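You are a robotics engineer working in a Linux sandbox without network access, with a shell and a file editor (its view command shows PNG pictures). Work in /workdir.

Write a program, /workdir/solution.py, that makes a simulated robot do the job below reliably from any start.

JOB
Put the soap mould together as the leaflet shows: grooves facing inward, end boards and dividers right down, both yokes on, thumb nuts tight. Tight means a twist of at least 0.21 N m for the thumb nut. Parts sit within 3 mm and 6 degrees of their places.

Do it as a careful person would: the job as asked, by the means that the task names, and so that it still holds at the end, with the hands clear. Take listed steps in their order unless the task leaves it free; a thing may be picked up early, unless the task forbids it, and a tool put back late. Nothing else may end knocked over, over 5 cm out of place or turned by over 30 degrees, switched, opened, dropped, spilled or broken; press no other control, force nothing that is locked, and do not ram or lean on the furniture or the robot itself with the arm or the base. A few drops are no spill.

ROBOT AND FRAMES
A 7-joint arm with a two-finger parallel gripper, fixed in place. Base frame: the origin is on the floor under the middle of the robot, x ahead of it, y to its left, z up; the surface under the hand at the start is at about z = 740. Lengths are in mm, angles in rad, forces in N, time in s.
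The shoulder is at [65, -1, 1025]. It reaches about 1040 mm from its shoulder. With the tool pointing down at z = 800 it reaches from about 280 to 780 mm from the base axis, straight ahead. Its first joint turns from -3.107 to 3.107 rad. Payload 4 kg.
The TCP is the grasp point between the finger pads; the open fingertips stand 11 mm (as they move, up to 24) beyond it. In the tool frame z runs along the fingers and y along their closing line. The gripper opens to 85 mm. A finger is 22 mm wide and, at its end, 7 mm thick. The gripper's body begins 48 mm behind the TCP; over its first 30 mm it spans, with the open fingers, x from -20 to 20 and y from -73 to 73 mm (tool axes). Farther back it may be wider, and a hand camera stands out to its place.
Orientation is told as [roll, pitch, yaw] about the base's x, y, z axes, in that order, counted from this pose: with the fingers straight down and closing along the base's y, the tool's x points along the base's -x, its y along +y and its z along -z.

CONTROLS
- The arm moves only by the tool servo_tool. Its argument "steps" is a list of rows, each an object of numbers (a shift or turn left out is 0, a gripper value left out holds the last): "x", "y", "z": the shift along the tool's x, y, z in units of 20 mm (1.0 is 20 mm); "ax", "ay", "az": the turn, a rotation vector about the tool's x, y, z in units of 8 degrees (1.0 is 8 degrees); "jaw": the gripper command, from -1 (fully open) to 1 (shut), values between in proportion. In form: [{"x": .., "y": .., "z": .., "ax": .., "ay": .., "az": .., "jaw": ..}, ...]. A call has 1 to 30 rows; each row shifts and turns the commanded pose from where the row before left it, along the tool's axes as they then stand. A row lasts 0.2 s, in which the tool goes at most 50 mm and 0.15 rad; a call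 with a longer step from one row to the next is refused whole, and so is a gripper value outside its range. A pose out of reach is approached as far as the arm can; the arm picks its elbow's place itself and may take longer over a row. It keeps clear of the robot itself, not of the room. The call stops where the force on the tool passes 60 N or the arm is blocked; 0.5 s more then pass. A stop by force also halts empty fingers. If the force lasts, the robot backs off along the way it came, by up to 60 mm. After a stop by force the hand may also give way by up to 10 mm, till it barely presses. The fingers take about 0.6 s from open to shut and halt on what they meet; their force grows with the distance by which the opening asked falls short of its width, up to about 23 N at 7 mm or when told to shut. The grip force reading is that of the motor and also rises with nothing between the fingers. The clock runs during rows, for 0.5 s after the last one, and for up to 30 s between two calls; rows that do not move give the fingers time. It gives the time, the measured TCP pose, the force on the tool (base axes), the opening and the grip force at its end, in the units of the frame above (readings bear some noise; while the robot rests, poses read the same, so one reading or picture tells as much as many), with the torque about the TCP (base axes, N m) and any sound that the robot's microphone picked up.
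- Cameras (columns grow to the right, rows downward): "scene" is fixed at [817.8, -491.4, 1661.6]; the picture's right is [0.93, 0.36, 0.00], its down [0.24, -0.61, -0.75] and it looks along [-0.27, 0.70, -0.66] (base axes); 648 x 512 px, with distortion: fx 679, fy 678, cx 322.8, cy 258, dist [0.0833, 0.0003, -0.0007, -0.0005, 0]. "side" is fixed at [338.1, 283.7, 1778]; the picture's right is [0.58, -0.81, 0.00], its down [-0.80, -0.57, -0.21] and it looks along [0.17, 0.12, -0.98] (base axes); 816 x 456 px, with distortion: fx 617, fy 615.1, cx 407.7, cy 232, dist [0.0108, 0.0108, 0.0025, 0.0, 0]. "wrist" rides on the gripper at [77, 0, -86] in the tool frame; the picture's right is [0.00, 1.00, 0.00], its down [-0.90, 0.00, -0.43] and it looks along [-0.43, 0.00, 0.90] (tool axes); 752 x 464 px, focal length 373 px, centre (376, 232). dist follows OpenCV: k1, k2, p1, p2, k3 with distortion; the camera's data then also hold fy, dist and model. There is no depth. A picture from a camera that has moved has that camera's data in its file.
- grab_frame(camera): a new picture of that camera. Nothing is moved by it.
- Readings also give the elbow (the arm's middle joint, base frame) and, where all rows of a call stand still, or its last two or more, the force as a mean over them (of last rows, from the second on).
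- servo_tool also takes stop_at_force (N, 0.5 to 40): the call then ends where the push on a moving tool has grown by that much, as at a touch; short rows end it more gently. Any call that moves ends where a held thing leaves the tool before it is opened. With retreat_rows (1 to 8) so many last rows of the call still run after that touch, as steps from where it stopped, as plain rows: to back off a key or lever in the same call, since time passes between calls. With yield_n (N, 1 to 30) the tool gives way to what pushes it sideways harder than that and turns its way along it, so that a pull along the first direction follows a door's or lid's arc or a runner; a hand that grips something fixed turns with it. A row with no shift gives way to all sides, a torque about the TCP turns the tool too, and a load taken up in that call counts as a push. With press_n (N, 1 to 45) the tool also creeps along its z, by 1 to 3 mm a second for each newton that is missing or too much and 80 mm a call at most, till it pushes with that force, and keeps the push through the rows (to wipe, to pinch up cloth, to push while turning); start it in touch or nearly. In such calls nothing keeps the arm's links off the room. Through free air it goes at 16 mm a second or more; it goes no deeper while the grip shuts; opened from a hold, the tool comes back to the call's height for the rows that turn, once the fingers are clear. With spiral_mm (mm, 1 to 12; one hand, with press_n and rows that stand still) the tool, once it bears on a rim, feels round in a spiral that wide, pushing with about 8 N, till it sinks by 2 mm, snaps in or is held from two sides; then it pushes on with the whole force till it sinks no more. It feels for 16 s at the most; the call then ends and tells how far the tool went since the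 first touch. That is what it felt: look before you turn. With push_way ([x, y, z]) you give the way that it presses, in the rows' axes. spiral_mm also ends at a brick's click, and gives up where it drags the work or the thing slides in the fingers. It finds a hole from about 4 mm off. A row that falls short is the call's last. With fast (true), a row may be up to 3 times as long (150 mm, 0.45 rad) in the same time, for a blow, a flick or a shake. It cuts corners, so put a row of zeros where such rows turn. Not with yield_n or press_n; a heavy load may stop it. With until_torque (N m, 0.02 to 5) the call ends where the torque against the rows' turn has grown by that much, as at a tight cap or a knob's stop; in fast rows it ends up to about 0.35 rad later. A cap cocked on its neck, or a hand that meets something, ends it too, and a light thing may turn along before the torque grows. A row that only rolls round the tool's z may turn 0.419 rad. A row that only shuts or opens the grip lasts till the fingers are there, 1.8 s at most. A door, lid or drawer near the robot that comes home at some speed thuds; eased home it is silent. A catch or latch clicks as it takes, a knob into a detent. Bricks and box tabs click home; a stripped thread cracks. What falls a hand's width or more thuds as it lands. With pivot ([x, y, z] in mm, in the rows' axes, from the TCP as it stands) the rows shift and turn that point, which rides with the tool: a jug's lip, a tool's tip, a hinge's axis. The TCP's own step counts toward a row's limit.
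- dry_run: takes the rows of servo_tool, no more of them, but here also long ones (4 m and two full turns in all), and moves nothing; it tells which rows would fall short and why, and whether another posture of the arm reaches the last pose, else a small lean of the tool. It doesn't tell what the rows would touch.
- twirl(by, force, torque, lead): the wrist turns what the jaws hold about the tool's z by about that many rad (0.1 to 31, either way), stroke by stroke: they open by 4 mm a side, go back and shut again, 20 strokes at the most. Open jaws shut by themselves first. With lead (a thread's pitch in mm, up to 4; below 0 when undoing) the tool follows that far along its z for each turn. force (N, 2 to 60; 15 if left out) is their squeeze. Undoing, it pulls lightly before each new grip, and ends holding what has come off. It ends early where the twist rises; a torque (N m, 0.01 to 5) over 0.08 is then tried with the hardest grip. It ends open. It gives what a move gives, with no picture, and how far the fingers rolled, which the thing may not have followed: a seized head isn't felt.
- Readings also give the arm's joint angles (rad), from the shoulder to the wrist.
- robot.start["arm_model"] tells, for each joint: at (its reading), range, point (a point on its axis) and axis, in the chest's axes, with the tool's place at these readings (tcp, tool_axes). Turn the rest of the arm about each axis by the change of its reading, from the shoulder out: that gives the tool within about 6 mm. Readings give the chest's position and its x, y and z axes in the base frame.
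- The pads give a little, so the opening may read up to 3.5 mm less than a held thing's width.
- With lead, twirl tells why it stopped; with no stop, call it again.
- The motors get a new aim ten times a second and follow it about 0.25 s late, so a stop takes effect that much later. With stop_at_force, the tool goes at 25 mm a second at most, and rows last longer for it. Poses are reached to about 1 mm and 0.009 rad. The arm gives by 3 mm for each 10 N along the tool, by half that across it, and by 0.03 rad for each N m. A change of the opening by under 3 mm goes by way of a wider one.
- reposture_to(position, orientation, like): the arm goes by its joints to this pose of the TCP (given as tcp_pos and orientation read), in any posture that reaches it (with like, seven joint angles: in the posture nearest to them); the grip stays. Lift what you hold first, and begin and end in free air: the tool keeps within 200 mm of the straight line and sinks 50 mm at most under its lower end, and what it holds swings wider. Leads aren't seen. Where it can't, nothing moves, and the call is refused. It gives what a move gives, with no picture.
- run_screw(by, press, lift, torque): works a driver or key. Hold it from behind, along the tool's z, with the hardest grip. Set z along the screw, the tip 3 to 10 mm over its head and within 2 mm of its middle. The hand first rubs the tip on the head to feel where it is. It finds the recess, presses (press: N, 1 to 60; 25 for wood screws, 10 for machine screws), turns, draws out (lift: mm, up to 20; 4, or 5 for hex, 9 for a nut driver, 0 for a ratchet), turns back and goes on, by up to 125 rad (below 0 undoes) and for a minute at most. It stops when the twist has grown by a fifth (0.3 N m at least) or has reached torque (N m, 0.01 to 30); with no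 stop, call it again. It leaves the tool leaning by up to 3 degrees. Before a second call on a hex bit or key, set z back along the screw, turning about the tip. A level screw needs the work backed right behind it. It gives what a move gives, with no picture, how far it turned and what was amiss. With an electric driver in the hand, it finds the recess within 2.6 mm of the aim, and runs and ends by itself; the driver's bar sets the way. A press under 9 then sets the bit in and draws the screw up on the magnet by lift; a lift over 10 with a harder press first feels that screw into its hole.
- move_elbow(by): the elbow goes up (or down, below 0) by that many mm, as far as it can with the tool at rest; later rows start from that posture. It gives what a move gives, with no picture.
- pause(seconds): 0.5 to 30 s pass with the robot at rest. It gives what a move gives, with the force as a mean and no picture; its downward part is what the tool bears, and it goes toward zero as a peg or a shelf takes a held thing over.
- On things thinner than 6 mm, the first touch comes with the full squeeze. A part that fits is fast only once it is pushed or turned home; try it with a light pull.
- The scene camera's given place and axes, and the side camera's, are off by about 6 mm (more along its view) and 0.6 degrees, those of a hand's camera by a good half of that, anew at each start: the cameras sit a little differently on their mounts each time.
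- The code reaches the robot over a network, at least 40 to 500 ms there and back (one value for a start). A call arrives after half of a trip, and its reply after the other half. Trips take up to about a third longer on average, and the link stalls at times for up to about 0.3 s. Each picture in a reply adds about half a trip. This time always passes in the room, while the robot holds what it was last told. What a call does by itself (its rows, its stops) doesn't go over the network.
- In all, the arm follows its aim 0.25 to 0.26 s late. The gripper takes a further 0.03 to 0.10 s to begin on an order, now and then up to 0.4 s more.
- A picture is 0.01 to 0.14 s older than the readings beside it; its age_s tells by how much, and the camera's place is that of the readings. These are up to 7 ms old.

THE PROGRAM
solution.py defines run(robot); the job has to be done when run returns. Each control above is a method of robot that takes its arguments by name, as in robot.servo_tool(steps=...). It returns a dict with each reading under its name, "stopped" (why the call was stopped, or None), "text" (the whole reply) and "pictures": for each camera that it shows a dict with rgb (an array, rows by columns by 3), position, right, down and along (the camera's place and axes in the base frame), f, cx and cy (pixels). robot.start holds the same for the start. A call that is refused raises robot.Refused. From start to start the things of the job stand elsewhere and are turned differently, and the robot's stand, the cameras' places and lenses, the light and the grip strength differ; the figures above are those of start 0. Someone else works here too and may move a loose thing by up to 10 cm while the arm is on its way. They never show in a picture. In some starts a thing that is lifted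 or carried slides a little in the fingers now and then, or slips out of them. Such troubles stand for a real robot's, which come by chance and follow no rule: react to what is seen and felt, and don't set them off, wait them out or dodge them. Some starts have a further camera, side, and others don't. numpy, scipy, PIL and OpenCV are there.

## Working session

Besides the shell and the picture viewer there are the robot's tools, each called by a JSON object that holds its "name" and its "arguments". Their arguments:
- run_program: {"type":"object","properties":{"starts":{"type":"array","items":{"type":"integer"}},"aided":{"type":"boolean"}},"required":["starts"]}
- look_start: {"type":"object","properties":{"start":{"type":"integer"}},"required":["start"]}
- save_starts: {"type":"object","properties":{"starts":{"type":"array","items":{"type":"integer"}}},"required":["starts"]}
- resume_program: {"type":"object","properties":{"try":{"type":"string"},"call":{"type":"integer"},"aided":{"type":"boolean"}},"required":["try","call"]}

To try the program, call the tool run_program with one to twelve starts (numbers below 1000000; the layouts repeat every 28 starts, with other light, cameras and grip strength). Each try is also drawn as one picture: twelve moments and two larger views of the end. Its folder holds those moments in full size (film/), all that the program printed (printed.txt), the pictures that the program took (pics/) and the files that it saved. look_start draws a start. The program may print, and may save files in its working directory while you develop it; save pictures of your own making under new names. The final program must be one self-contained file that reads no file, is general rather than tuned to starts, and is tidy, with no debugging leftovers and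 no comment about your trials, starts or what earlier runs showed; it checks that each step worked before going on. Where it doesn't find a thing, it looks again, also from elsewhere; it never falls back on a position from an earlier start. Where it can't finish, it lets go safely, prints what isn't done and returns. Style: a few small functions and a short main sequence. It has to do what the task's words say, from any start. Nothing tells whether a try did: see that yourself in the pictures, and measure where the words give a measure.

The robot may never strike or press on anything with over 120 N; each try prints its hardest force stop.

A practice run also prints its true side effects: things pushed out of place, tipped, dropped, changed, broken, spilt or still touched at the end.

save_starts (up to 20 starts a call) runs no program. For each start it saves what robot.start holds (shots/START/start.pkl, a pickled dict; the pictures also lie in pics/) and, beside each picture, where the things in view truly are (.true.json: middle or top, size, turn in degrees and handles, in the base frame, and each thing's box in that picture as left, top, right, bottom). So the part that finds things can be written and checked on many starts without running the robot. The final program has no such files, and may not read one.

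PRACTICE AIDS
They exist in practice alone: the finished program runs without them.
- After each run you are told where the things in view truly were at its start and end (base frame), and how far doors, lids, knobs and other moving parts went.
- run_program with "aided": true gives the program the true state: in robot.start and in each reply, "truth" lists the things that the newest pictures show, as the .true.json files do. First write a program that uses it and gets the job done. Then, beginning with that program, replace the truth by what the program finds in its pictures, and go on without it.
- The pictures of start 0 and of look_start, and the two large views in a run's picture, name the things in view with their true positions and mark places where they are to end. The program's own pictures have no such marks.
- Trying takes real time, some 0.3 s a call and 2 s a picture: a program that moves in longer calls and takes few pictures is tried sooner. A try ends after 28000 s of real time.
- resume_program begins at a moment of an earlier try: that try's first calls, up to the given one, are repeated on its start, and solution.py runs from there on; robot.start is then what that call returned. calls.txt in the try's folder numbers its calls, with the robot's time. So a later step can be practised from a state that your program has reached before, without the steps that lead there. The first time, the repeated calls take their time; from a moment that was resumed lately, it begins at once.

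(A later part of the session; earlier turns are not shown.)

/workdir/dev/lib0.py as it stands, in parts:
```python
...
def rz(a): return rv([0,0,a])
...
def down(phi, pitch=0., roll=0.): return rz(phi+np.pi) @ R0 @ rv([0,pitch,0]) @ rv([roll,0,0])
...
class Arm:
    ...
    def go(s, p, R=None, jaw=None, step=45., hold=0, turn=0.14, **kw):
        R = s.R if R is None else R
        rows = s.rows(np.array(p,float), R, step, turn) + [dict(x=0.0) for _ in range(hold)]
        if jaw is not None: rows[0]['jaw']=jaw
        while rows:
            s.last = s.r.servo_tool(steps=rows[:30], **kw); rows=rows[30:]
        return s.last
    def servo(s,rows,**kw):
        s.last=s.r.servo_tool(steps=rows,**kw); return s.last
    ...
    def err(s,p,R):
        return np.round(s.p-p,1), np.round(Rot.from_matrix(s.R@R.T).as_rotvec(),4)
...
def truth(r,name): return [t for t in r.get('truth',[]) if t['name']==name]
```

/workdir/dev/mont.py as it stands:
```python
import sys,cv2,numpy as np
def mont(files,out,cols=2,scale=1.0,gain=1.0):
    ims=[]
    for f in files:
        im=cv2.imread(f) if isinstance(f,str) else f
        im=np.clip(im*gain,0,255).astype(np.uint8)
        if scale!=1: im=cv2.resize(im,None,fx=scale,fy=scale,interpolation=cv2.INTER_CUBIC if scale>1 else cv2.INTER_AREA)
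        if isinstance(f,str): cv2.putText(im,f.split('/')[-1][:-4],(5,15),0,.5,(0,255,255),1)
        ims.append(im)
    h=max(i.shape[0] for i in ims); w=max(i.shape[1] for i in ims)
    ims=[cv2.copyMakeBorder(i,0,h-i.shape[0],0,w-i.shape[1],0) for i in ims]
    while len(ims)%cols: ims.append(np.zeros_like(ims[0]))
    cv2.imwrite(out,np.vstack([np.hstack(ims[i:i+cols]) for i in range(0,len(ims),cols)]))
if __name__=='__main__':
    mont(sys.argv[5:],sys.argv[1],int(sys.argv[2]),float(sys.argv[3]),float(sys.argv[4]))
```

```bash
cd /workdir; sed 's/array//g; s/  */ /g' runs/004_start25/printed.txt | cut -c1-175 | head -52
```

```text
time=7.8 tcp_p=[368.4, -385.4, 1000.1] orien=[0.002, -0.001, 2.352] force=[0.3, -0.2, -0.7] wrist=[0.0, -0.05, 0.02] gripp=85.1 grip_=0.1 stopp=None [-0.962, 0.48, -0.103, 1.3
(([-0.2, 0.2, 0.1]), ([-0.0007, 0.0021, -0.0042]))
(([-0.3, -0. , -0.8]), ([0.0007, 0.0021, 0.0048]))
(([ 0.3, -1.1, 0.3]), ([ 0.0035, -0.0064, -0.0032]))
(([1. , 0.2, 0.2]), ([-0.0014, 0.0014, 0.0048]))
zero (([-0.2, -0.1, 1.1]), ([-0.0014, 0.0014, -0.0042]))
zero (([-0.2, -0.1, 1.1]), ([ 0. , 0.0028, -0.0042]))
zero (([-0.2, -0.1, 1.1]), ([-0.0014, 0.0014, -0.0042]))
0.2x (([-0.2, -0.1, 1.1]), ([-0.0014, 0.0014, -0.0042]))
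0.2x (([-0.2, -0.1, 0.3]), ([-0.0014, 0.0014, -0.0042]))
0.2x (([-0.3, -0. , 0.2]), ([ 0. , 0.0028, -0.0042]))
0.2x (([-0.3, -0. , 0.2]), ([-0.0014, 0.0014, -0.0042]))
0.2x (([ 0.5, -0.3, 0.4]), ([ 0. , 0.0028, -0.0042]))
0.2x (([ 0.4, -0.4, 0.7]), ([-0.0014, 0.0014, -0.0042]))
-0.2x (([ 0.4, -0.4, 0.6]), ([-0.0014, 0.0014, -0.0042]))
-0.2x (([0.2, 0.3, 0.6]), ([-0.0014, 0.0014, -0.0042]))
-0.2x (([0.2, 0.3, 0.6]), ([-0.0014, 0.0014, -0.0042]))
-0.2x (([0.2, 0.3, 0.6]), ([-0.0014, 0.0014, -0.0042]))
-0.2x (([-0.2, 1.2, 0.9]), ([-0.0014, 0.0014, -0.0042]))
-0.2x (([-0.2, 0.9, 1.2]), ([ 0. , 0.0028, -0.0042]))
az (([-0.5, 1. , 0.3]), ([-0.0014, 0.0014, -0.0042]))
az (([-0.5, 1. , 0.2]), ([ 0. , 0.0028, -0.0042]))
az (([ 0. , -0.2, 0.3]), ([-0.0007, 0.0021, -0.0122]))
az (([-1.2, 0.3, 0.1]), ([-0.0014, 0.0014, -0.0122]))
base [ 381. -430. 905.] (([ 0.5, -0.1, -2.6]), ([0.002 , 0.0001, 0.0048])) [-0.695, 0.679, 0.417, 1.403, -0.288, 1.122, -1.927] [-0.4 0.2 0.3] [ 76.7 0.2 -86.6] [-4.302e-01 4.
base [ 389. -450. 905.] (([-1.7, -1.1, 0.8]), ([ 0.0035, 0.0035, -0.0012])) [-0.81, 0.709, 0.248, 1.299, -0.175, 1.161, -1.286] [-0. 0.3 0.1] [ 76.4 -0. -86.9] [-0.4313 -0. 0.
base [ 414. -458. 905.] (([ 0.3, -1.5, 0.1]), ([-0.0018, -0.0022, 0.0018])) [-0.908, 0.752, 0.019, 1.201, -0.014, 1.185, -0.559] [-0.2 -0.2 0.4] [ 76.6 -0. -86.6] [-4.300e-01 
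base [ 433. -450. 905.] (([0.3, 0.2, 0.5]), ([ 0.0028, -0.0071, -0.0002])) [-0.955, 0.77, -0.143, 1.178, 0.099, 1.199, 0.031] [-0.2 0.3 -0.3] [ 76.6 0.1 -86.7] [-0.4304 0. 0.9
base [ 441. -431. 905.] (([ 0.1, -1.1, -0.2]), ([ 0.0003, 0.003 , -0.0012])) [-1.009, 0.777, -0.323, 1.203, 0.244, 1.203, 0.597] [-0.4 -0.1 -0.7] [ 77.4 -0. -86.4] [-4.306e-01
base [ 433. -406. 905.] (([-0.6, 1.9, -1.4]), ([0.0028, 0. , 0.003 ])) [-1.112, 0.756, -0.532, 1.319, 0.386, 1.171, 1.337] [-0.3 -0.1 -0.4] [ 77.1 0.3 -86.6] [-4.302e-01 -2.00
base [ 413. -398. 905.] (([-0.3, -0.4, 0.5]), ([-0.0022, -0.0029, -0.006 ])) [-1.241, 0.763, -0.728, 1.395, 0.52, 1.175, 1.963] [0.3 0.6 0.1] [ 77.2 0.2 -86.6] [-0.4299 0.0014
base [ 465. -374. 860.] (([ 0.4, -2. , -0.7]), ([0.0014, 0.0014, 0.0008])) [-0.623, 0.75, 0.23, 1.382, -0.182, 1.03, -1.468] [ 0.4 -0.6 0.6] [ 76.5 0. -86.8] [-4.306e-01 -5.00
base [ 477. -374. 860.] (([-0.2, 1.3, -0.3]), ([-0.0057, -0.0014, -0.0032])) [-0.826, 0.768, -0.173, 1.349, 0.143, 1.033, -0.162] [-0.5 -0.6 0.1] [ 77.1 -0.1 -86.9] [-4.302e-0
base [ 477. -362. 860.] (([ 1.2, -1.5, -1. ]), ([ 0. , 0.0028, -0.001 ])) [-1.014, 0.829, -0.567, 1.358, 0.464, 1.089, 1.164] [-0. 0.6 -0.1] [ 76.8 -0.2 -86.5] [-4.289e-01 3.0
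base [ 345. -494. 860.] (([ 0.4, 0.7, -1.8]), ([ 0.0014, -0.0042, 0.0058])) [-0.937, 0.785, 0.215, 1.312, -0.178, 1.063, -1.169] [0.1 0.2 0.3] [ 76.7 -0.1 -86.9] [-4.305e-01 8
base [ 357. -494. 860.] (([ 0.5, -1.8, -0.9]), ([ 0.0042, 0.0014, -0.0032])) [-1.121, 0.815, -0.171, 1.253, 0.138, 1.089, 0.148] [ 0.1 -0.2 0.1] [ 76.7 -0.1 -86.7] [-0.4296 -0
base [ 357. -482. 860.] (([0.1, 0.8, 1.2]), ([-0.0028, 0.0014, -0.001 ])) [-1.304, 0.845, -0.559, 1.312, 0.461, 1.11, 1.478] [ 0. 0.3 -0.4] [ 77.1 -0.3 -86.7] [-0.4298 0.0016 
base [ 451. -468. 875.] (([1. , 0.2, 0.6]), ([-0.0014, -0.0014, -0.0012])) [-0.892, 1.176, -0.145, 0.452, 0.148, 1.815, 0.044] [-0.2 -0.4 0.4] [ 76.6 -0. -86.6] [-4.304e-01 5.
base [ 415. -424. 957.] (([-0.4, -0.1, -2.5]), ([ 0.0021, -0.0021, 0.0068])) [-0.476, 0.674, 0.443, 1.279, 0.026, 1.222, -1.531] [-0.2 0.1 0.4] [ 76.9 0.2 -86.5] [-4.315e-01 -
sides [ 650. -256. 882.] (([ 0.2, -0.7, -3.9]), ([ 0.0007, -0.0007, -0.006 ])) [-0.548, 0.974, -0.365, 0.892, 0.309, 1.319, 1.037] [-0.2 -0.2 -0.2] [ 76.8 -0. -86.9] [-4.296e-
sides [ 651. -259. 882.] (([ 0.5, -1.1, 1.7]), ([-0.0019, -0.003 , 0.004 ])) [-0.492, 0.956, -0.202, 0.874, 0.169, 1.319, 0.351] [ 0.4 -0.4 0.3] [ 76.9 -0.1 -86.9] [-4.287e-01
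sides [ 650. -262. 882.] (([-0.3, -0.1, -0.3]), ([-0.0049, 0.0021, -0.0052])) [-0.428, 0.948, -0.023, 0.88, 0.024, 1.314, -0.384] [ 0.1 -0.3 -0.2] [ 77.1 -0.2 -86.6] [-4.309e-
sides [ 643. -262. 882.] (([ 0.5, -0.5, 0. ]), ([ 0.005 , -0.0021, 0.0048])) [-0.307, 0.935, 0.312, 0.925, -0.264, 1.314, -1.787] [-0.4 -0.2 0.6] [ 76.6 0.1 -86.7] [-0.4308 -0
sides [ 672. -256. 861.] (([ 0.5, -0.7, 0.8]), ([-0.0021, 0.0035, 0.0006])) [-0.431, 1.384, -0.698, 0.019, 0.623, 1.93, -0.386] [ 0.3 -0.1 -0.1] [ 76.7 -0.2 -86.6] [-4.302e-01
yoke [651. -93. 814.] (([ 0.8, 2.2, -0.1]), ([ 0.0071, -0.0028, -0.0012])) [-0.34, 0.939, -0.38, 1.206, 0.342, 1.058, -2.419] [-0.4 0.2 -0.5] [ 76.7 -0.4 -86.5] [-0.431 0.0013
yoke [639. -93. 814.] (([ 1.4, -0.7, -0.3]), ([-0.0014, 0.0014, 0.0048])) [-0.506, 1.012, -0.745, 1.243, 0.686, 1.14, -1.059] [-0.1 -0.1 -0.2] [ 76.9 -0.2 -86.5] [-4.304e-01 -
yoke [ 639. -105. 814.] (([-1.3, 0.5, 0.4]), ([ 0.0007, -0.0035, -0.005 ])) [-0.62, 1.117, -1.026, 1.246, 0.939, 1.262, 0.382] [ 0.2 -0.9 -0. ] [ 77.3 0.2 -86.7] [-4.299e-01 -
yoke [ 660. -114. 811.] (([-2.1, 0.4, 1.6]), ([-0.0002, -0.0179, 0.0212])) [-0.305, 1.487, -0.59, 0.03, 0.333, 2.053, -0.543] [-0.4 0.4 -0.4] [ 76.7 -0.3 -86.3] [-4.295e-01 -5
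yoke [660. -84. 811.] (([-1.6, -1.1, 2. ]), ([-0.0034, 0.0009, -0. ])) [-0.073, 1.286, -0.457, 0.545, 0.74, 1.777, 0.621] [ 0.4 0.1 -0.5] [ 76.8 0.2 -86.5] [-0.4294 -0.0013 0.
yoke [ 630. -114. 811.] (([ 0.3, -0.6, 1. ]), ([ 0.0007, -0.0007, 0.0008])) [-0.696, 0.859, -0.428, 1.587, -0.276, 0.581, -1.698] [0.2 0.9 0.4] [ 76.3 -0.2 -86.3] [-4.307e-01 
yoke [ 439. -205. 806.] (([0.8, 0.2, 0.1]), ([-0.0022, 0.0078, 0.0058])) [-0.522, 0.621, -0.04, 1.878, 0.051, 0.649, -1.901] [-0.6 -0.4 -0.3] [ 76.6 0.2 -86.8] [-0.4305 -0.001
yoke [ 427. -205. 806.] (([-0.4, 0.3, -0.4]), ([ 0.0035, -0.0035, -0.0002])) [-0.836, 0.66, -0.464, 1.911, 0.447, 0.674, -0.686] [-0.9 -0.3 -0.2] [ 76.7 -0.2 -86.7] [-0.4309 -
```

```bash
cd /workdir; python3 -c "
import sys,pickle; sys.path.insert(0,'dev')
from mont import *
R=pickle.load(open('runs/004_start25/recs.pkl','rb'))
print([(i,r['tag']) for i,r in enumerate(R)])
def c(i,x0=226,y0=132,w=300,h=200): 
    im=R[i]['pic']['rgb'][y0:y0+h,x0:x0+w,::-1].copy(); cv2.putText(im,str(i),(2,10),0,.35,(0,255,255),1); return im
mont([c(i) for i in [22,23,24,25,29,30]]+[c(i,301,182,150,100).repeat(2,0).repeat(2,1) for i in [35,36,37,38,39,43]],'tmp/m.png',3,1.7,1.3)
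"
```

```text
[(0, 'base'), (1, 'base'), (2, 'base'), (3, 'base'), (4, 'base'), (5, 'base'), (6, 'base'), (7, 'base'), (8, 'base'), (9, 'base'), (10, 'base'), (11, 'base'), (12, 'base'), (13, 'base'), (14, 'base'), (15, 'sides'), (16, 'sides'), (17, 'sides'), (18, 'sides'), (19, 'sides'), (20, 'yoke'), (21, 'yoke'), (22, 'yoke'), (23, 'yoke'), (24, 'yoke'), (25, 'yoke'), (26, 'yoke'), (27, 'yoke'), (28, 'yoke'), (29, 'yoke'), (30, 'yoke'), (31, 'yoke'), (32, 'div'), (33, 'div'), (34, 'div'), (35, 'nut'), (36, 'nut'), (37, 'nut'), (38, 'nut'), (39, 'nut'), (40, 'nut'), (41, 'nut'), (42, 'nut'), (43, 'nut'), (44, 'nut')]
```

View /workdir/tmp/m.png

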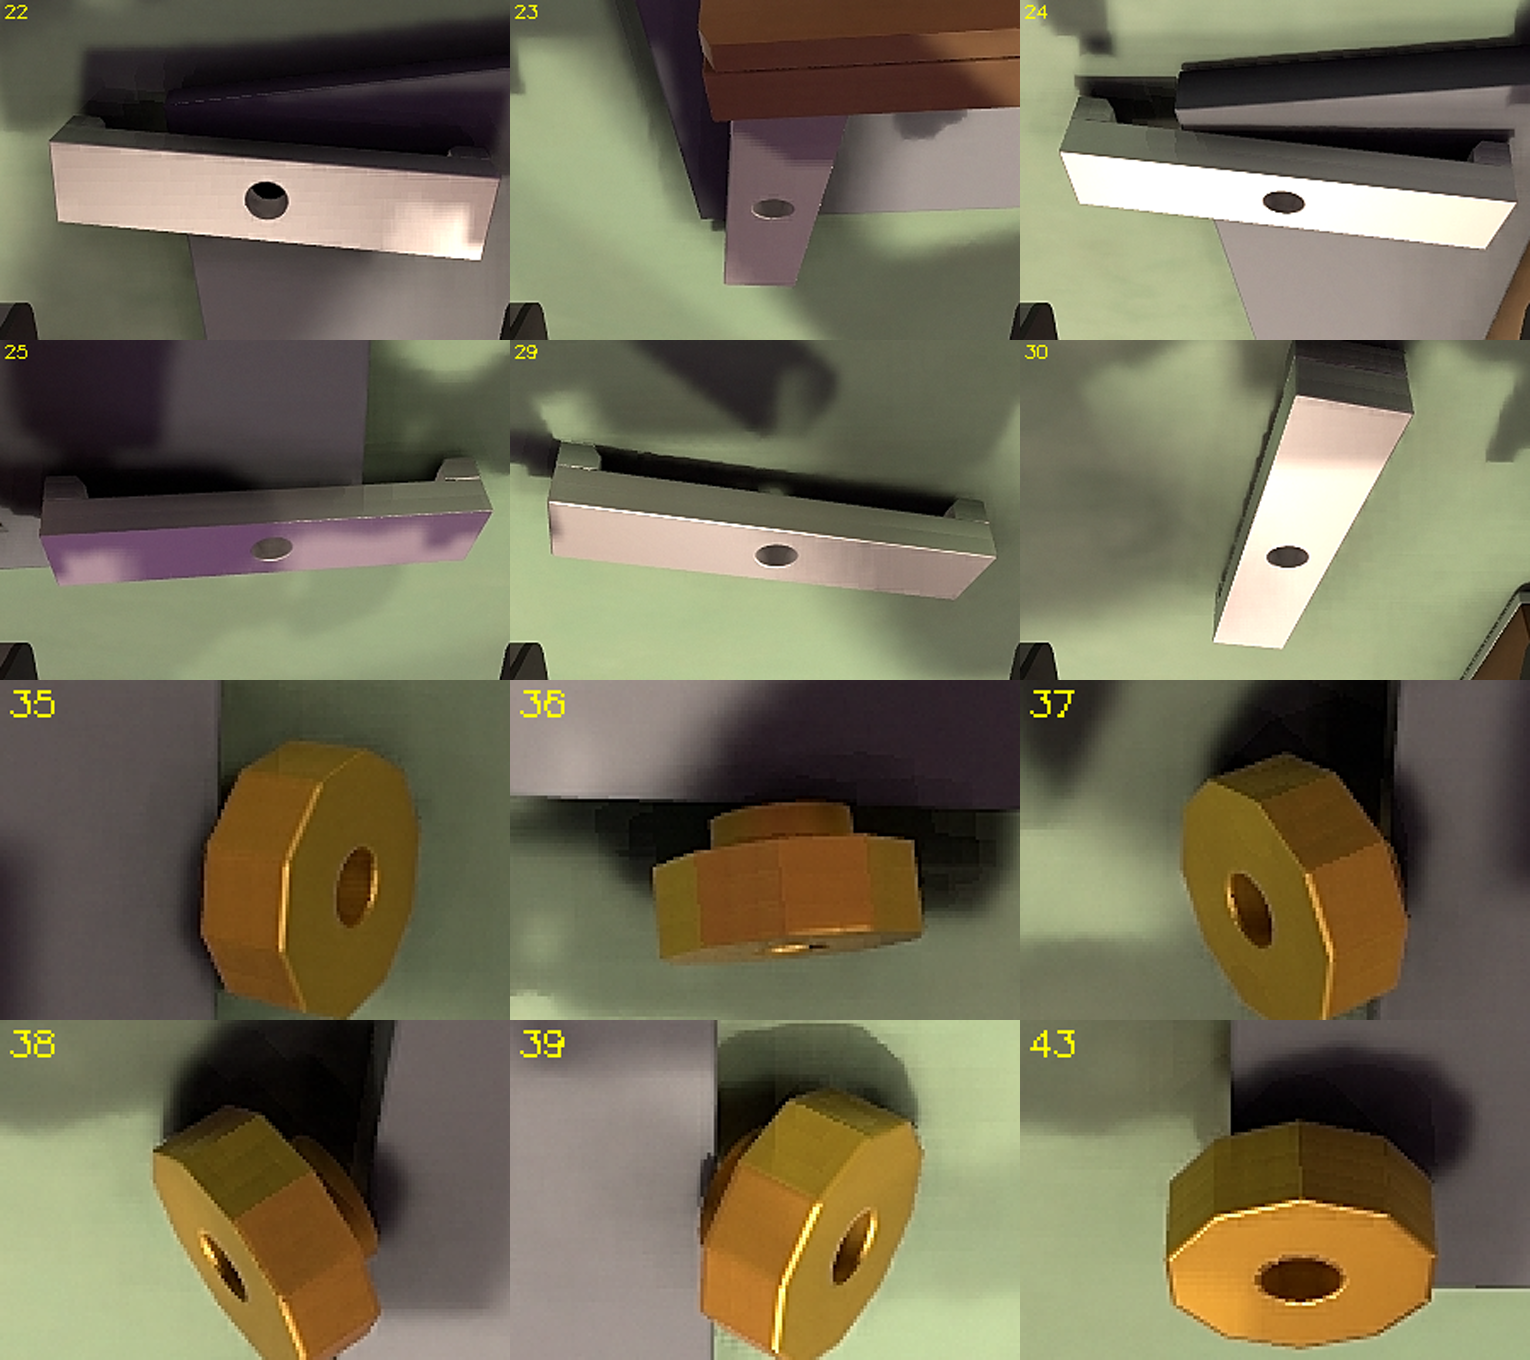

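```bash
cd /workdir; cat > dev/geo.py <<'E'
import numpy as np, cv2, pickle, sys
from scipy.spatial.transform import Rotation as Rot
from scipy.optimize import least_squares
from scipy.ndimage import map_coordinates
def rv(v): return Rot.from_rotvec(v).as_matrix()
def T(R=np.eye(3),p=(0,0,0)):
    M=np.eye(4); M[:3,:3]=R; M[:3,3]=p; return M
def X(v): return T(rv(np.array(v[3:6])/100),v[:3])
def ap(M,P): return P@M[:3,:3].T+M[:3,3]
def camT(w):
    R=np.array([w['right'],w['down'],w['along']]).T; u,_,v=np.linalg.svd(R); return T(u@v,w['position'])
NOM=T(np.array([[0,1,0],[-0.9028,0,-0.43],[-0.43,0,0.9028]]).T,[76.8,0,-86.7])
def proj(C,w,P,df=0):
    q=(P-C[:3,3])@C[:3,:3]; return q[...,:2]/q[...,2:]*(w['f']+df)+[w['cx'],w['cy']]
def seg(a,b,step=3):
    a,b=np.array(a,float),np.array(b,float); L=np.linalg.norm(b-a); return a,b
def samples(segs,ns):
    P=[];D=[]
    for (a,b),n in zip(segs,ns):
        a,b=np.array(a,float),np.array(b,float)
        t=(np.arange(n)+.5)/n; P.append(a+t[:,None]*(b-a)); D.append(np.tile((b-a)/np.linalg.norm(b-a),(n,1)))
    return np.vstack(P),np.vstack(D)
def loop(pts): return [(pts[i],pts[(i+1)%len(pts)]) for i in range(len(pts))]
def rect(x0,x1,y0,y1,z): return loop([(x0,y0,z),(x1,y0,z),(x1,y1,z),(x0,y1,z)])
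def ring(c,r,n=16,ph=0): return loop([(c[0]+r*np.cos(a),c[1]+r*np.sin(a),c[2]) for a in ph+np.arange(n)*2*np.pi/n])
def fingermask(uv):
    x=np.abs(uv[:,0]-376); return (uv[:,1]>290)&(x>120)|(uv[:,0]<5)|(uv[:,0]>746)|(uv[:,1]<5)|(uv[:,1]>458)
def measure(img,uv,n,rng):
    s=np.arange(-rng-1,rng+1.01,0.5)
    q=uv[:,None]+s[None,:,None]*n[:,None]
    t=np.stack([-n[:,1],n[:,0]],1)[:,None]
    prof=sum(np.stack([map_coordinates(img[...,c],[(q+k*t)[...,1],(q+k*t)[...,0]],order=1) for c in range(3)],-1) for k in(-1,0,1))/3
    g=np.linalg.norm(prof[:,2:]-prof[:,:-2],axis=2); s=s[1:-1]
    k=np.argmax(g[:,1:-1]*np.exp(-(s[1:-1]/rng)**2),1)+1; i=np.arange(len(k))
    a,b,c=g[i,k-1],g[i,k],g[i,k+1]
    ok=(b>=a)&(b>=c)&(b>4)
    return s[k]+0.25*(a-c)/np.minimum(a-2*b+c,-1e-6),ok
def rectify(w,C,M,x0,x1,y0,y1,z,res):
    xs=np.arange(x0,x1,res); ys=np.arange(y1,y0,-res)
    P=np.stack(np.broadcast_arrays(xs[None],ys[:,None],z),-1)
    uv=proj(C,w,ap(M,P)).astype(np.float32)
    return cv2.remap(w['rgb'],uv[...,0],uv[...,1],cv2.INTER_CUBIC)[...,::-1]
E
cat > dev/g1.py <<'E'
from geo import *
R=pickle.load(open('/workdir/runs/004_start25/recs.pkl','rb'))
V=[r for r in R if r['tag']=='base']
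for r in V: r['img']=cv2.GaussianBlur(r['pic']['rgb'].astype(np.float32),(0,0),0.6)
M0=T(rv([0,0,np.radians(-135)]),[411,-428,740])
def model(g):
    s=rect(-125,125,-65,65,g[0])+ring((g[1],0,g[2]),g[3],12)+ring((-g[1],0,g[2]),g[3],12)
    return samples(s,[60,30,60,30]+[2]*24)
for mode in ('cam','tcp'):
  def cam(r,x):
    return (camT(r['pic']) if mode=='cam' else T(r['R'],r['p'])@NOM)@X(x[6:12])
  x=np.r_[np.zeros(12),22,90,102,3.2,0,0,0]
  def pr(r,x,P): return proj(cam(r,x),r['pic'],ap(M0@X([x[0],x[1],0,x[3],x[4],x[5]]),P),x[16])+x[17:19]
  for rng in (14,10,6,4,3,2,2):
    obs=[]
    P,D=model(x[12:16])
    for r in V:
        uv=pr(r,x,P); t=pr(r,x,P+D*.1)-uv; n=np.stack([-t[:,1],t[:,0]],1); n/=np.linalg.norm(n,axis=1)[:,None]
        d,ok=measure(r['img'],uv,n,rng); ok&=~fingermask(uv)
        if rng>4: ok[180:]=False
        obs.append((ok,(uv+d[:,None]*n)[ok],n[ok]))
    def res(x,split=False):
        P,D=model(x[12:16])
        o=[((pr(r,x,P[ok])-q)*n).sum(1) for r,(ok,q,n) in zip(V,obs)]
        return o if split else np.concatenate(o+[x[6:12]*.05,x[16:19]*(3 if rng>3 else .1),(x[12:16]-[22,90,102,3.2])*.05,x[2:5]])
    x=least_squares(res,x,loss='cauchy',f_scale=max(.4,rng/6)).x
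  print(mode,np.round(x,2)); print(np.round([np.median(np.abs(o)) for o in res(x,True)],2))
  if mode=='cam':
    pickle.dump(x,open('/workdir/tmp/cal25.pkl','wb'))
    M=M0@X([x[0],x[1],0,x[3],x[4],x[5]])
    ims=[rectify(V[i]['pic'],cam(V[i],x),M,*b,x[12],0.125) for i,b in((7,(-130,-60,-50,50)),(9,(-130,-60,-50,50)),(10,(60,130,-50,50)))]
    im=np.hstack(ims); im=np.clip(im*1.6,0,255).astype(np.uint8)
    for k in range(0,im.shape[0],80): im[k,::6]=(255,255,0)
    for k in range(0,im.shape[1],80): im[::6,k]=(255,255,0)
    cv2.imwrite('/workdir/tmp/m.png',im)
E
cd dev; time python3 g1.py
```

```text
cam [-3.1000e-01 -2.9000e-01 -0.0000e+00  3.0000e-02  1.0000e-02  1.0000e-02
 -2.8900e+00 -4.2300e+00  3.0300e+00  1.0000e-01  4.1000e-01  7.0000e-02
  3.0480e+01  9.0160e+01  1.0222e+02  3.0300e+00  1.3500e+00  8.0000e-02
 -6.8000e-01]
[0.12 0.27 0.17 0.12 0.39 0.32 0.32 0.18 0.47 0.12 0.38 0.12 0.12 0.14
 0.15]
tcp [ 1.0000e-02 -3.0000e-01 -0.0000e+00  6.0000e-02 -7.0000e-02  1.0000e-01
 -3.2800e+00 -5.4700e+00  3.1100e+00 -2.0000e-02  7.2000e-01  1.0000e-01
  2.9260e+01  9.0460e+01  1.0083e+02  3.0400e+00  3.0800e+00  5.0000e-01
 -1.3400e+00]
[0.33 0.2  0.23 0.19 0.31 0.15 0.21 0.13 0.28 0.36 0.43 0.38 0.1  0.08
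 0.33]
real	0m12.687s
user	0m18.037s
sys	0m2.545s
```

View /workdir/tmp/m.png

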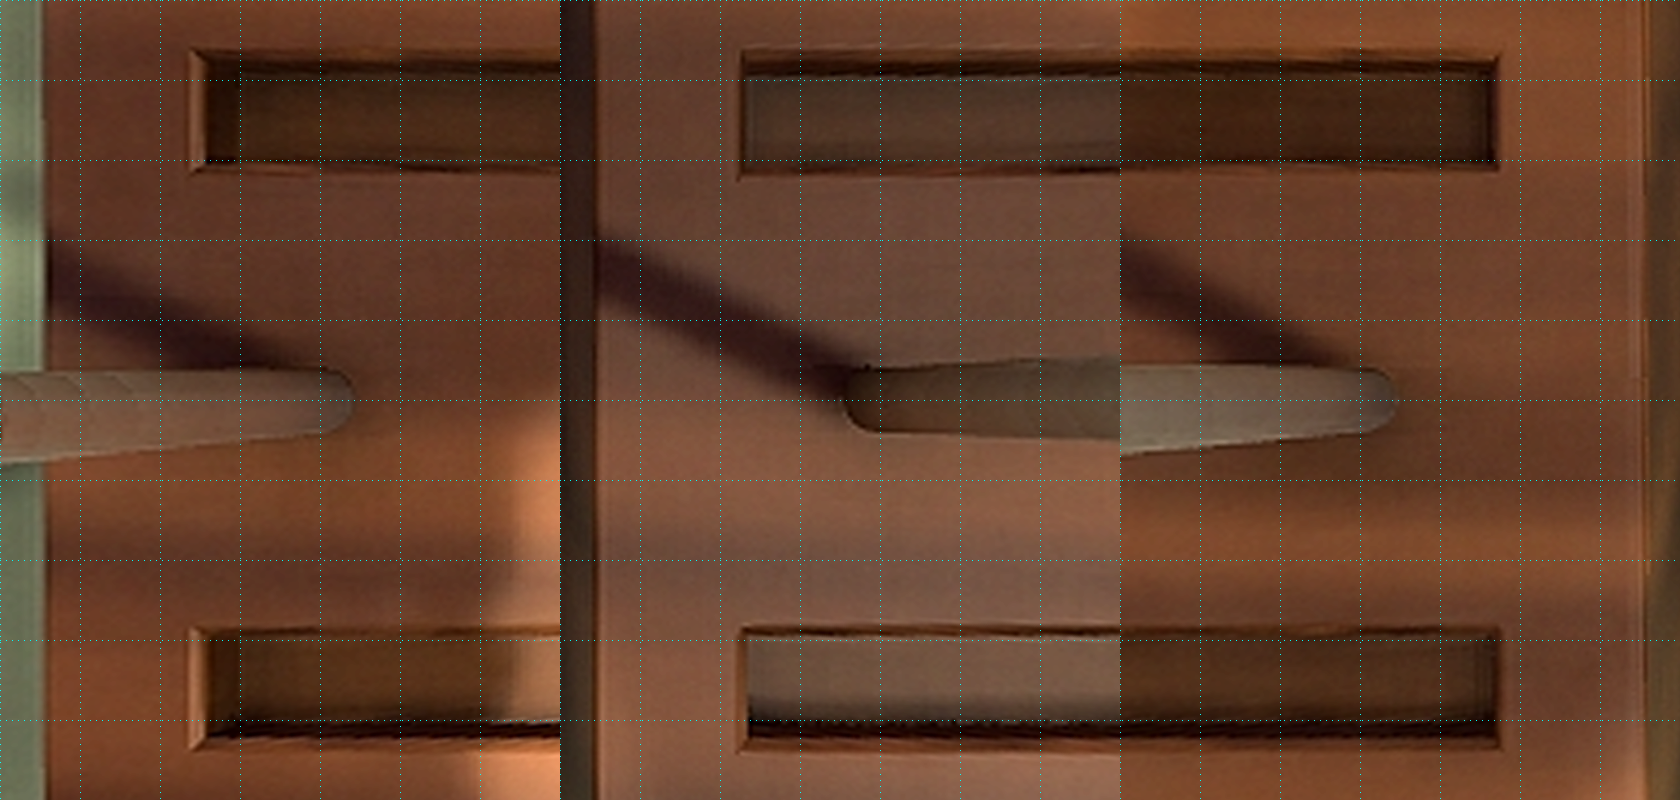

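```bash
cd /workdir; cat > dev/g2.py <<'E'
from geo import *
np.set_printoptions(suppress=True,linewidth=150)
R=pickle.load(open('/workdir/runs/004_start25/recs.pkl','rb'))
V=[r for r in R if r['tag']=='base']
for r in V: r['img']=cv2.GaussianBlur(r['pic']['rgb'].astype(np.float32),(0,0),0.6)
M0=T(rv([0,0,np.radians(-135)]),[411,-428,740])
x=pickle.load(open('/workdir/tmp/cal25.pkl','rb')); M=M0@X([x[0],x[1],0,x[3],x[4],x[5]])
s=rect(-125,125,-65,65,30)+ring((90,0,102),3,12)+ring((-90,0,102),3,12)
P,D=samples(s,[60,30,60,30]+[2]*24)
Cs=[]
for r in V:
    C0=camT(r['pic'])@X(x[6:12]); y=np.zeros(6)
    pr=lambda y,P: proj(C0@X(y),r['pic'],ap(M,P))
    for rng in (3,2,2):
        uv=pr(y,P); t=pr(y,P+D*.1)-uv; n=np.stack([-t[:,1],t[:,0]],1); n/=np.linalg.norm(n,axis=1)[:,None]
        d,ok=measure(r['img'],uv,n,rng); ok&=~fingermask(uv); q=(uv+d[:,None]*n)
        o=least_squares(lambda y:((pr(y,P[ok])-q[ok])*n[ok]).sum(1),y,loss='cauchy',f_scale=.3); y=o.x
    Cs.append(C0@X(y)); print(np.round(y,2),np.median(np.abs(o.fun)).round(2),ok.sum(), np.linalg.inv(T(r['R'],r['p']))[:3]@camT(r['pic'])[:,3])
E
cd dev; python3 g2.py
```

```text
[-0.33  0.09  1.41 -0.06  0.06 -0.04] 0.16 188 [ 76.74405212   0.15164431 -86.59986991]
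[-0.21  0.97  0.41  0.45  0.03 -0.12] 0.2 205 [ 76.36735739  -0.02016692 -86.9011871 ]
[-0.6   0.77  0.05  0.14 -0.1  -0.02] 0.06 184 [ 76.55038571  -0.02080351 -86.64720431]
[-1.05 -1.87  1.05 -0.71  0.32  0.09] 0.07 137 [ 76.6280244    0.08554848 -86.67322861]
[0.17 0.98 0.15 0.17 0.16 0.06] 0.07 180 [ 77.43049433  -0.01900217 -86.43268008]
[-0.7   1.3   0.6   0.59  0.25  0.25] 0.16 200 [ 77.10585787   0.27837838 -86.64669173]
[-0.61  0.46  0.34  0.16  0.23 -0.02] 0.08 183 [ 77.16990748   0.15154636 -86.55444768]
[-0.02  0.44  1.3   0.09  0.03  0.05] 0.07 108 [ 76.50930864   0.01331265 -86.80014697]
[-0.21  0.31  0.29  0.12  0.05  0.02] 0.17 115 [ 77.08507228  -0.12553075 -86.9164304 ]
[-0.33  0.7   0.85  0.34  0.17  0.12] 0.1 139 [ 76.83117674  -0.24122813 -86.45352561]
[0.1  0.89 1.   0.53 0.03 0.08] 0.09 134 [ 76.72874476  -0.08923962 -86.90760476]
[-0.    0.19  0.08  0.15 -0.13 -0.07] 0.04 111 [ 76.72893374  -0.13678767 -86.70750842]
[-0.25  0.41  1.17  0.09  0.11  0.05] 0.09 113 [ 77.09699738  -0.33577999 -86.73206008]
[-1.14 -0.42  0.91 -0.2   0.31  0.12] 0.04 144 [ 76.58923161  -0.04711552 -86.60431503]
[ 0.17  0.13  1.11 -0.07 -0.13  0.15] 0.16 204 [ 76.90012326   0.22517536 -86.48121379]
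```

```bash
cd /workdir; python3 -c "
import sys,pickle; sys.path.insert(0,'dev')
from mont import *
R=pickle.load(open('runs/004_start25/recs.pkl','rb'))
def c(i,x0=226,y0=132,w=300,h=200): 
    im=R[i]['pic']['rgb'][y0:y0+h,x0:x0+w,::-1].copy(); cv2.putText(im,str(i),(2,10),0,.35,(0,255,255),1); return im
mont([c(15,250,60,250,400),c(17,130,110,250,230),c(19,130,110,250,230)],'tmp/m.png',3,2.4,1.3)
"
```

```text
(no output)
```

View /workdir/tmp/m.png

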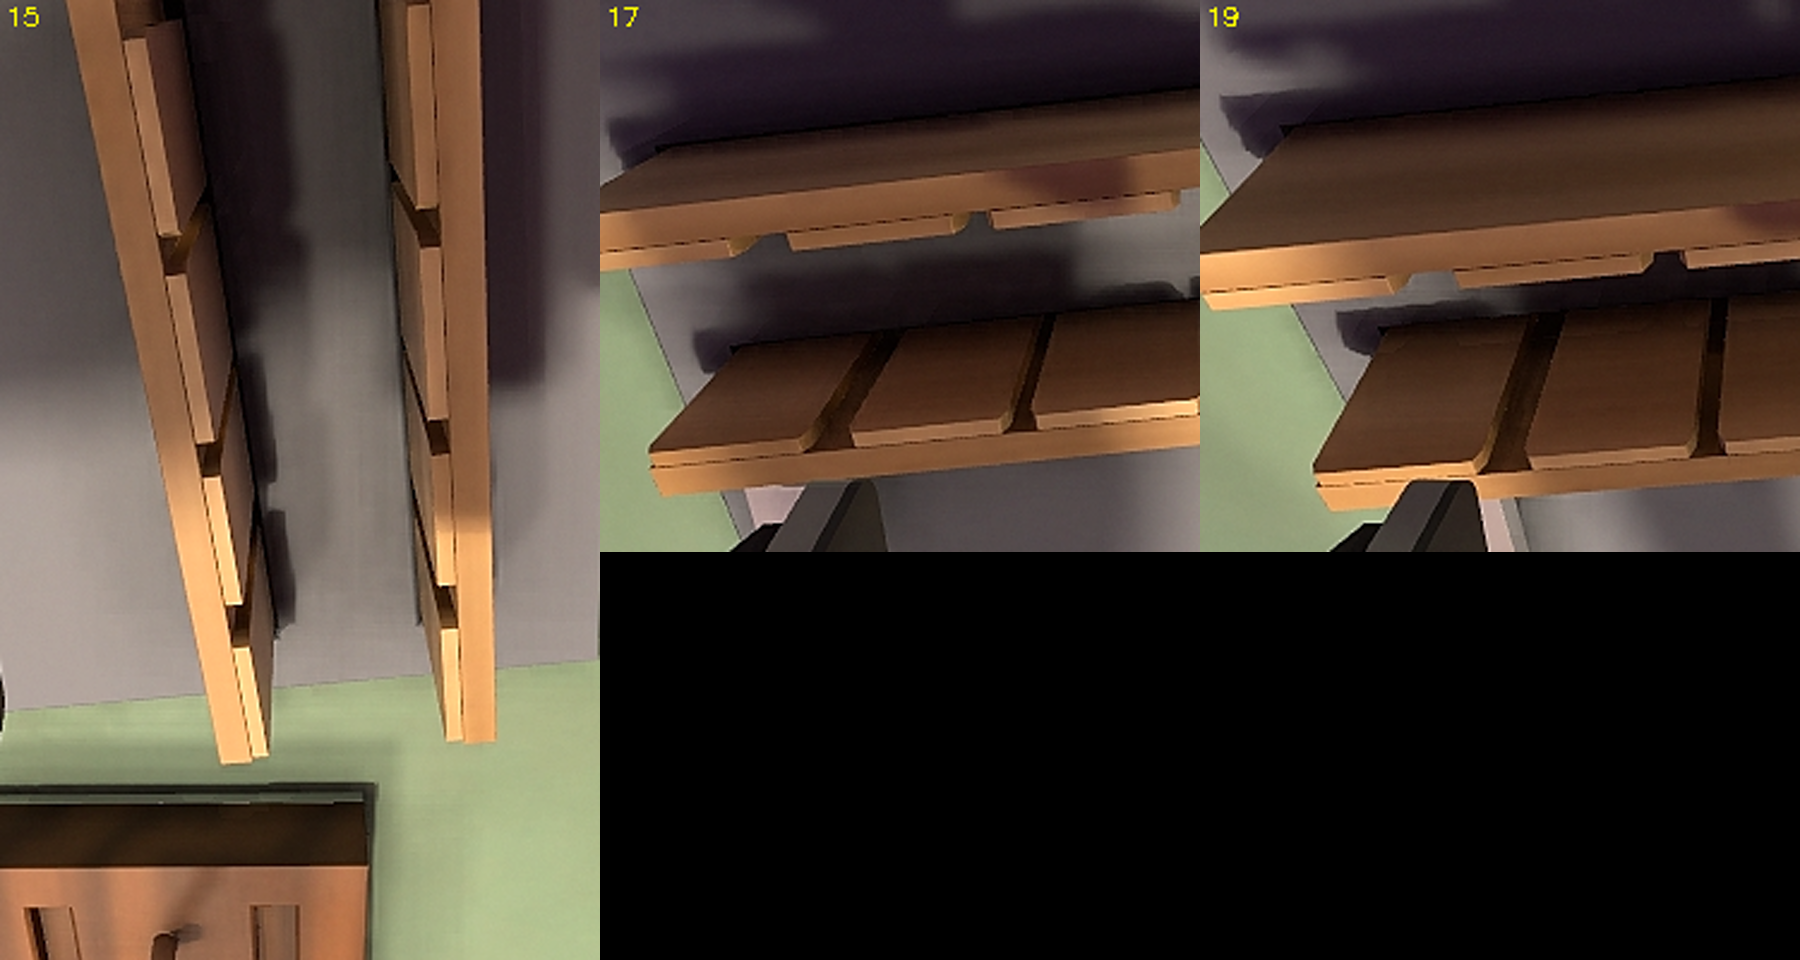

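```bash
cd /workdir; cat > dev/g3.py <<'E'
from geo import *
np.set_printoptions(suppress=True,linewidth=150)
R=pickle.load(open('/workdir/runs/004_start25/recs.pkl','rb'))
for r in R: r['img']=cv2.GaussianBlur(r['pic']['rgb'].astype(np.float32),(0,0),0.6)
cal=pickle.load(open('/workdir/tmp/cal25.pkl','rb'))
cam=lambda r: camT(r['pic'])@X(cal[6:12])
def pr(r,M,P): return proj(cam(r),r['pic'],ap(M,P),cal[16])+cal[17:19]
def fit(V,M0,model,g0,rngs=(5,3,2,2),gp=.05,pp=(0,0,0,0,0,0)):
    x=np.r_[np.zeros(6),g0]
    for rng in rngs:
        obs=[]; P,D=model(x[6:]); M=M0@X(x)
        for r in V:
            uv=pr(r,M,P); t=pr(r,M,P+D*.1)-uv; n=np.stack([-t[:,1],t[:,0]],1); n/=np.linalg.norm(n,axis=1)[:,None]
            d,ok=measure(r['img'],uv,n,rng); ok&=~fingermask(uv); obs.append((ok,(uv+d[:,None]*n)[ok],n[ok]))
        def res(x):
            P,D=model(x[6:]); M=M0@X(x)
            return np.concatenate([((pr(r,M,P[ok])-q)*n).sum(1) for r,(ok,q,n) in zip(V,obs)]+[(x[6:]-g0)*gp,x[:6]*pp])
        o=least_squares(res,x,loss='cauchy',f_scale=max(.4,rng/6)); x=o.x
    print(np.round(x,2),np.median(np.abs(o.fun)).round(2), (M0@X(x))[:3,3].round(1)); return M0@X(x)
def rectp(r,M,x0,x1,y0,y1,res):
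    xs=np.arange(x0,x1,res); ys=np.arange(y1,y0,-res)
    P=np.stack(np.broadcast_arrays(xs[None],ys[:,None],0),-1)
    uv=pr(r,M,P).astype(np.float32)
    im=np.clip(cv2.remap(r['pic']['rgb'],uv[...,0],uv[...,1],cv2.INTER_CUBIC)[...,::-1]*1.4,0,255).astype(np.uint8)
    for k,y in enumerate(ys):
        if abs(y/5-round(y/5))<res/10: im[k,::6]=(255,255,0)
    for k,y in enumerate(xs):
        if abs(y/5-round(y/5))<res/10: im[::6,k]=(255,255,0)
    return im
def side(g):
    s=[((-105,-6,0),(105,-6,0)),((-105,g[0],0),(105,g[0],0))]; ns=[60,60]
    for a,b in((-105,-g[1]),(-g[2],-g[3]),(-g[4],g[4]),(g[3],g[2]),(g[1],105)):
        s+=[((a,g[5],0),(b,g[5],0)),((a,2.5,0),(a,5.5,0)),((b,2.5,0),(b,5.5,0))]; ns+=[10,3,3]
    s+=[((105,-6,0),(105,2,0)),((-105,-6,0),(-105,2,0))]; ns+=[5,5]
    return samples(s,ns)
if __name__=='__main__':
  V=R[15:20]
  Ms=[fit(V,T(rv([0,0,np.radians(a)]),c+[799]),side,[2,73,61,26,18,6]) for a,c in((-129,[639,-228]),(51,[682,-262]))]
  ims=[rectp(R[17],Ms[0],-110,10,-10,10,.1),rectp(R[17],Ms[1],-10,110,-10,10,.1),rectp(R[17],Ms[0]@T(rv([np.pi/2,0,0]),[0,6,0]),-110,10,-50,5,.1)]
  V=R[32:35]
  for c,t in(([269,-584],8),([307,-624],8),([196,-652],4),([234,-692],4)):
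    M=fit(V,T(rv([0,0,np.radians(-137)]),c+[799]),lambda g:samples(rect(-g[0],g[0],-g[1],g[1],0),[20,4,20,4]),[33.5,t/2])
  yk=lambda g:samples(rect(-g[0],g[0],-g[1],g[1],0)+ring((0,0,0),g[2],16),[30,8,30,8]+[1]*16)
  M=fit(R[26:32],T(rv([0,0,np.radians(-148)]),[433,-211,757]),yk,[52,11,4.7])
  ims+=[rectp(R[29],M@T(rv([np.pi/2,0,0]),[0,11,0]),-60,60,-22,3,.1)]
  nt=lambda g:samples(ring((0,0,0),g[0],10)+ring((0,0,0),g[1],16),[4]*10+[1]*16)
  M=fit(R[40:45],T(rv([0,0,np.radians(-152)]),[115,-602,767]),nt,[15,4.5])
  cv2.imwrite('/workdir/tmp/m.png',np.vstack(ims))
E
cd dev; python3 g3.py
```

```text
[-0.79  0.37  0.11 -0.77  0.15 -0.03  2.08 70.06 58.18 25.35 17.64  5.7 ] 0.1 [ 639.8 -227.6  799.1]
[ 0.15 -0.36  0.04 -0.86 -0.18 -0.05  2.13 70.05 58.19 25.43 17.56  5.81] 0.16 [ 682.4 -262.1  799. ]
[-0.93 -0.19  0.12 -1.52  0.04  0.55 33.33  3.83] 0.14 [ 269.6 -583.2  799.1]
[-0.5  -0.33 -0.09  3.88  0.27  0.44 33.47  3.85] 0.14 [ 307.1 -623.4  798.9]
[-0.37  0.16 -0.12 -0.89  0.3   0.49 33.3   1.85] 0.12 [ 196.4 -651.9  798.9]
[-0.15  0.13 -0.16 10.61  0.13  0.42 33.41  1.93] 0.13 [ 234.2 -692.   798.8]
[-0.27  0.48 -0.03 -1.58  0.16  0.72 52.04 10.86  5.06] 0.13 [ 433.5 -211.3  757. ]
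[-0.55 -0.31  0.17 -0.28 -0.47  4.7  14.67  4.61] 0.38 [ 115.3 -601.5  767.2]
```

View /workdir/tmp/m.png

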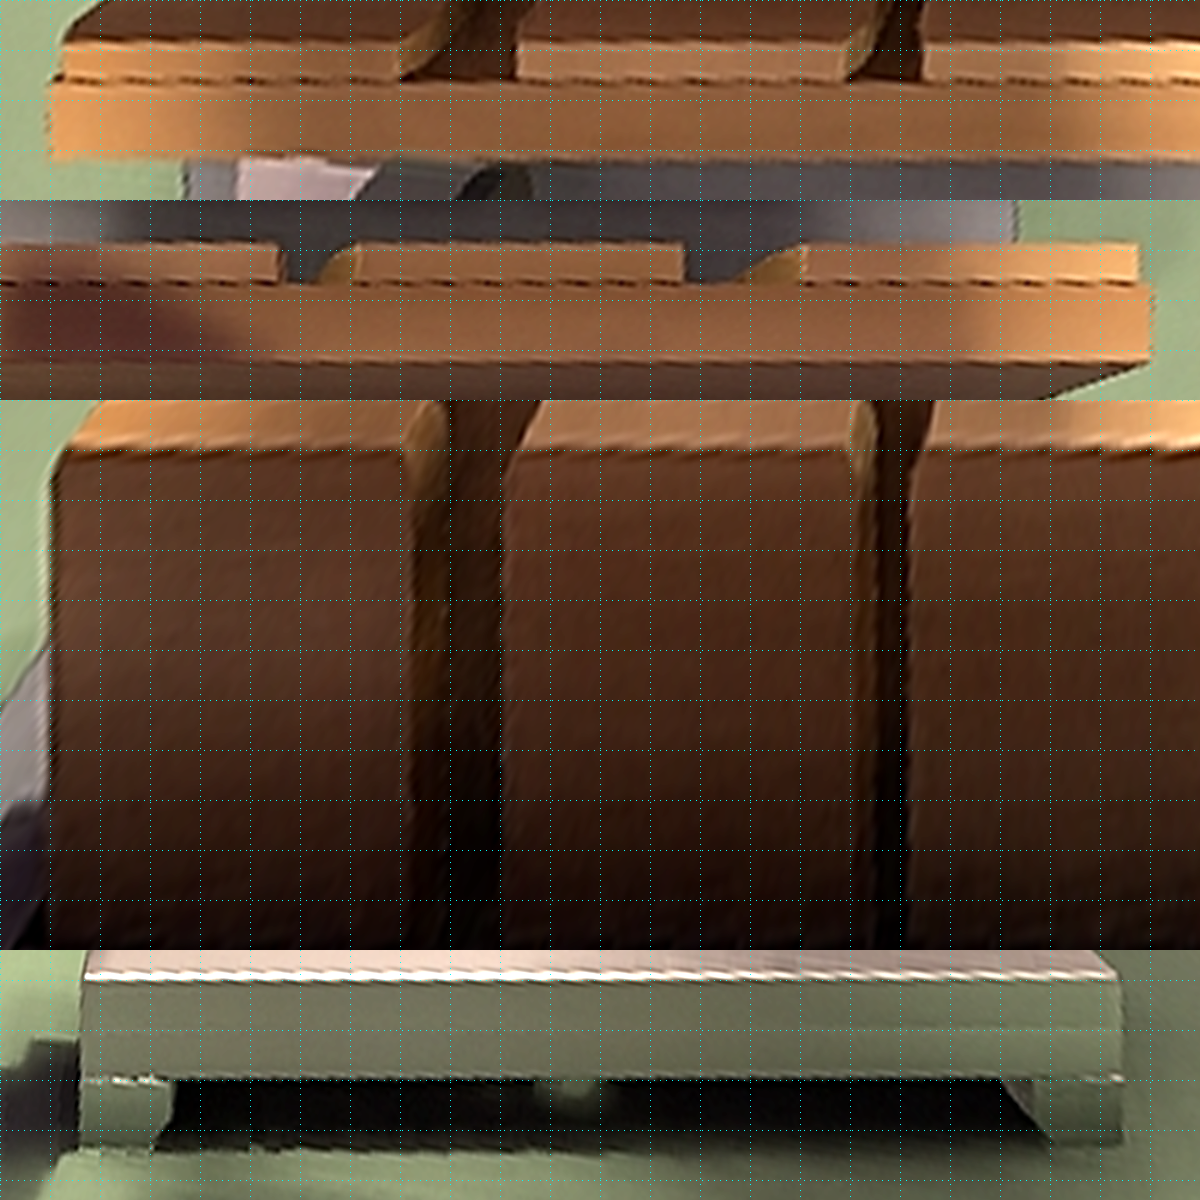

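```bash
cd /workdir; cat > dev/ex3.py <<'E'
def run(robot):
    a=Arm(robot)
    b=truth(robot.start,'mould base')[0]
    base=np.array(b['centre'][:2]+[740.]); yaw=np.radians(b['yaw'])
    B=rz(yaw); out=yaw+np.pi/2
    recs=[]
    def snap(tag):
        g=robot.grab_frame(camera='wrist')
        recs.append(dict(tag=tag,pic=g['pictures']['wrist'],p=a.p,R=a.R,q=a.last['joint angles']))
    p=base+B@[0,0,160]; R=down(out+np.pi/2)
    a.go(p+[0,0,100],R); a.go(p,R,hold=2); snap('0')
    def show(t): 
        e=a.err(p,R); print(t,np.round(R.T@e[0],1),np.round(R.T@e[1]*1000,1),a.last['joint angles'],a.last['force'],a.last['time'])
    show('start')
    for k,v,n in (('y',0.015,8),('y',-0.015,8),('az',0.015,8),('az',-0.015,8)):
        for i in range(n):
            a.servo([{k:v}]); show(k); snap(k)
    for i in range(3):
        a.last=robot.pause(seconds=1); show('pause')
    for i in range(6):
        a.servo([dict(x=1.,y=1.)]); a.servo([dict(x=-1.,y=-1.)]); show('backforth')
    for i in range(4):
        a.servo([dict(z=-1.)]); a.servo([dict(z=.5),dict(z=.3),dict(z=.2),dict(z=0.)]); show('updown')
    for i in range(4):
        a.servo([dict(z=-1.)]); a.servo([dict(z=.5),dict(z=.3),dict(z=.2)],stop_at_force=5); show('updown f')
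    print(a.last['text'])
    pickle.dump(recs,open('recs.pkl','wb'))
E
cat dev/lib0.py dev/ex3.py > solution.py
```

```text
(no output)
```

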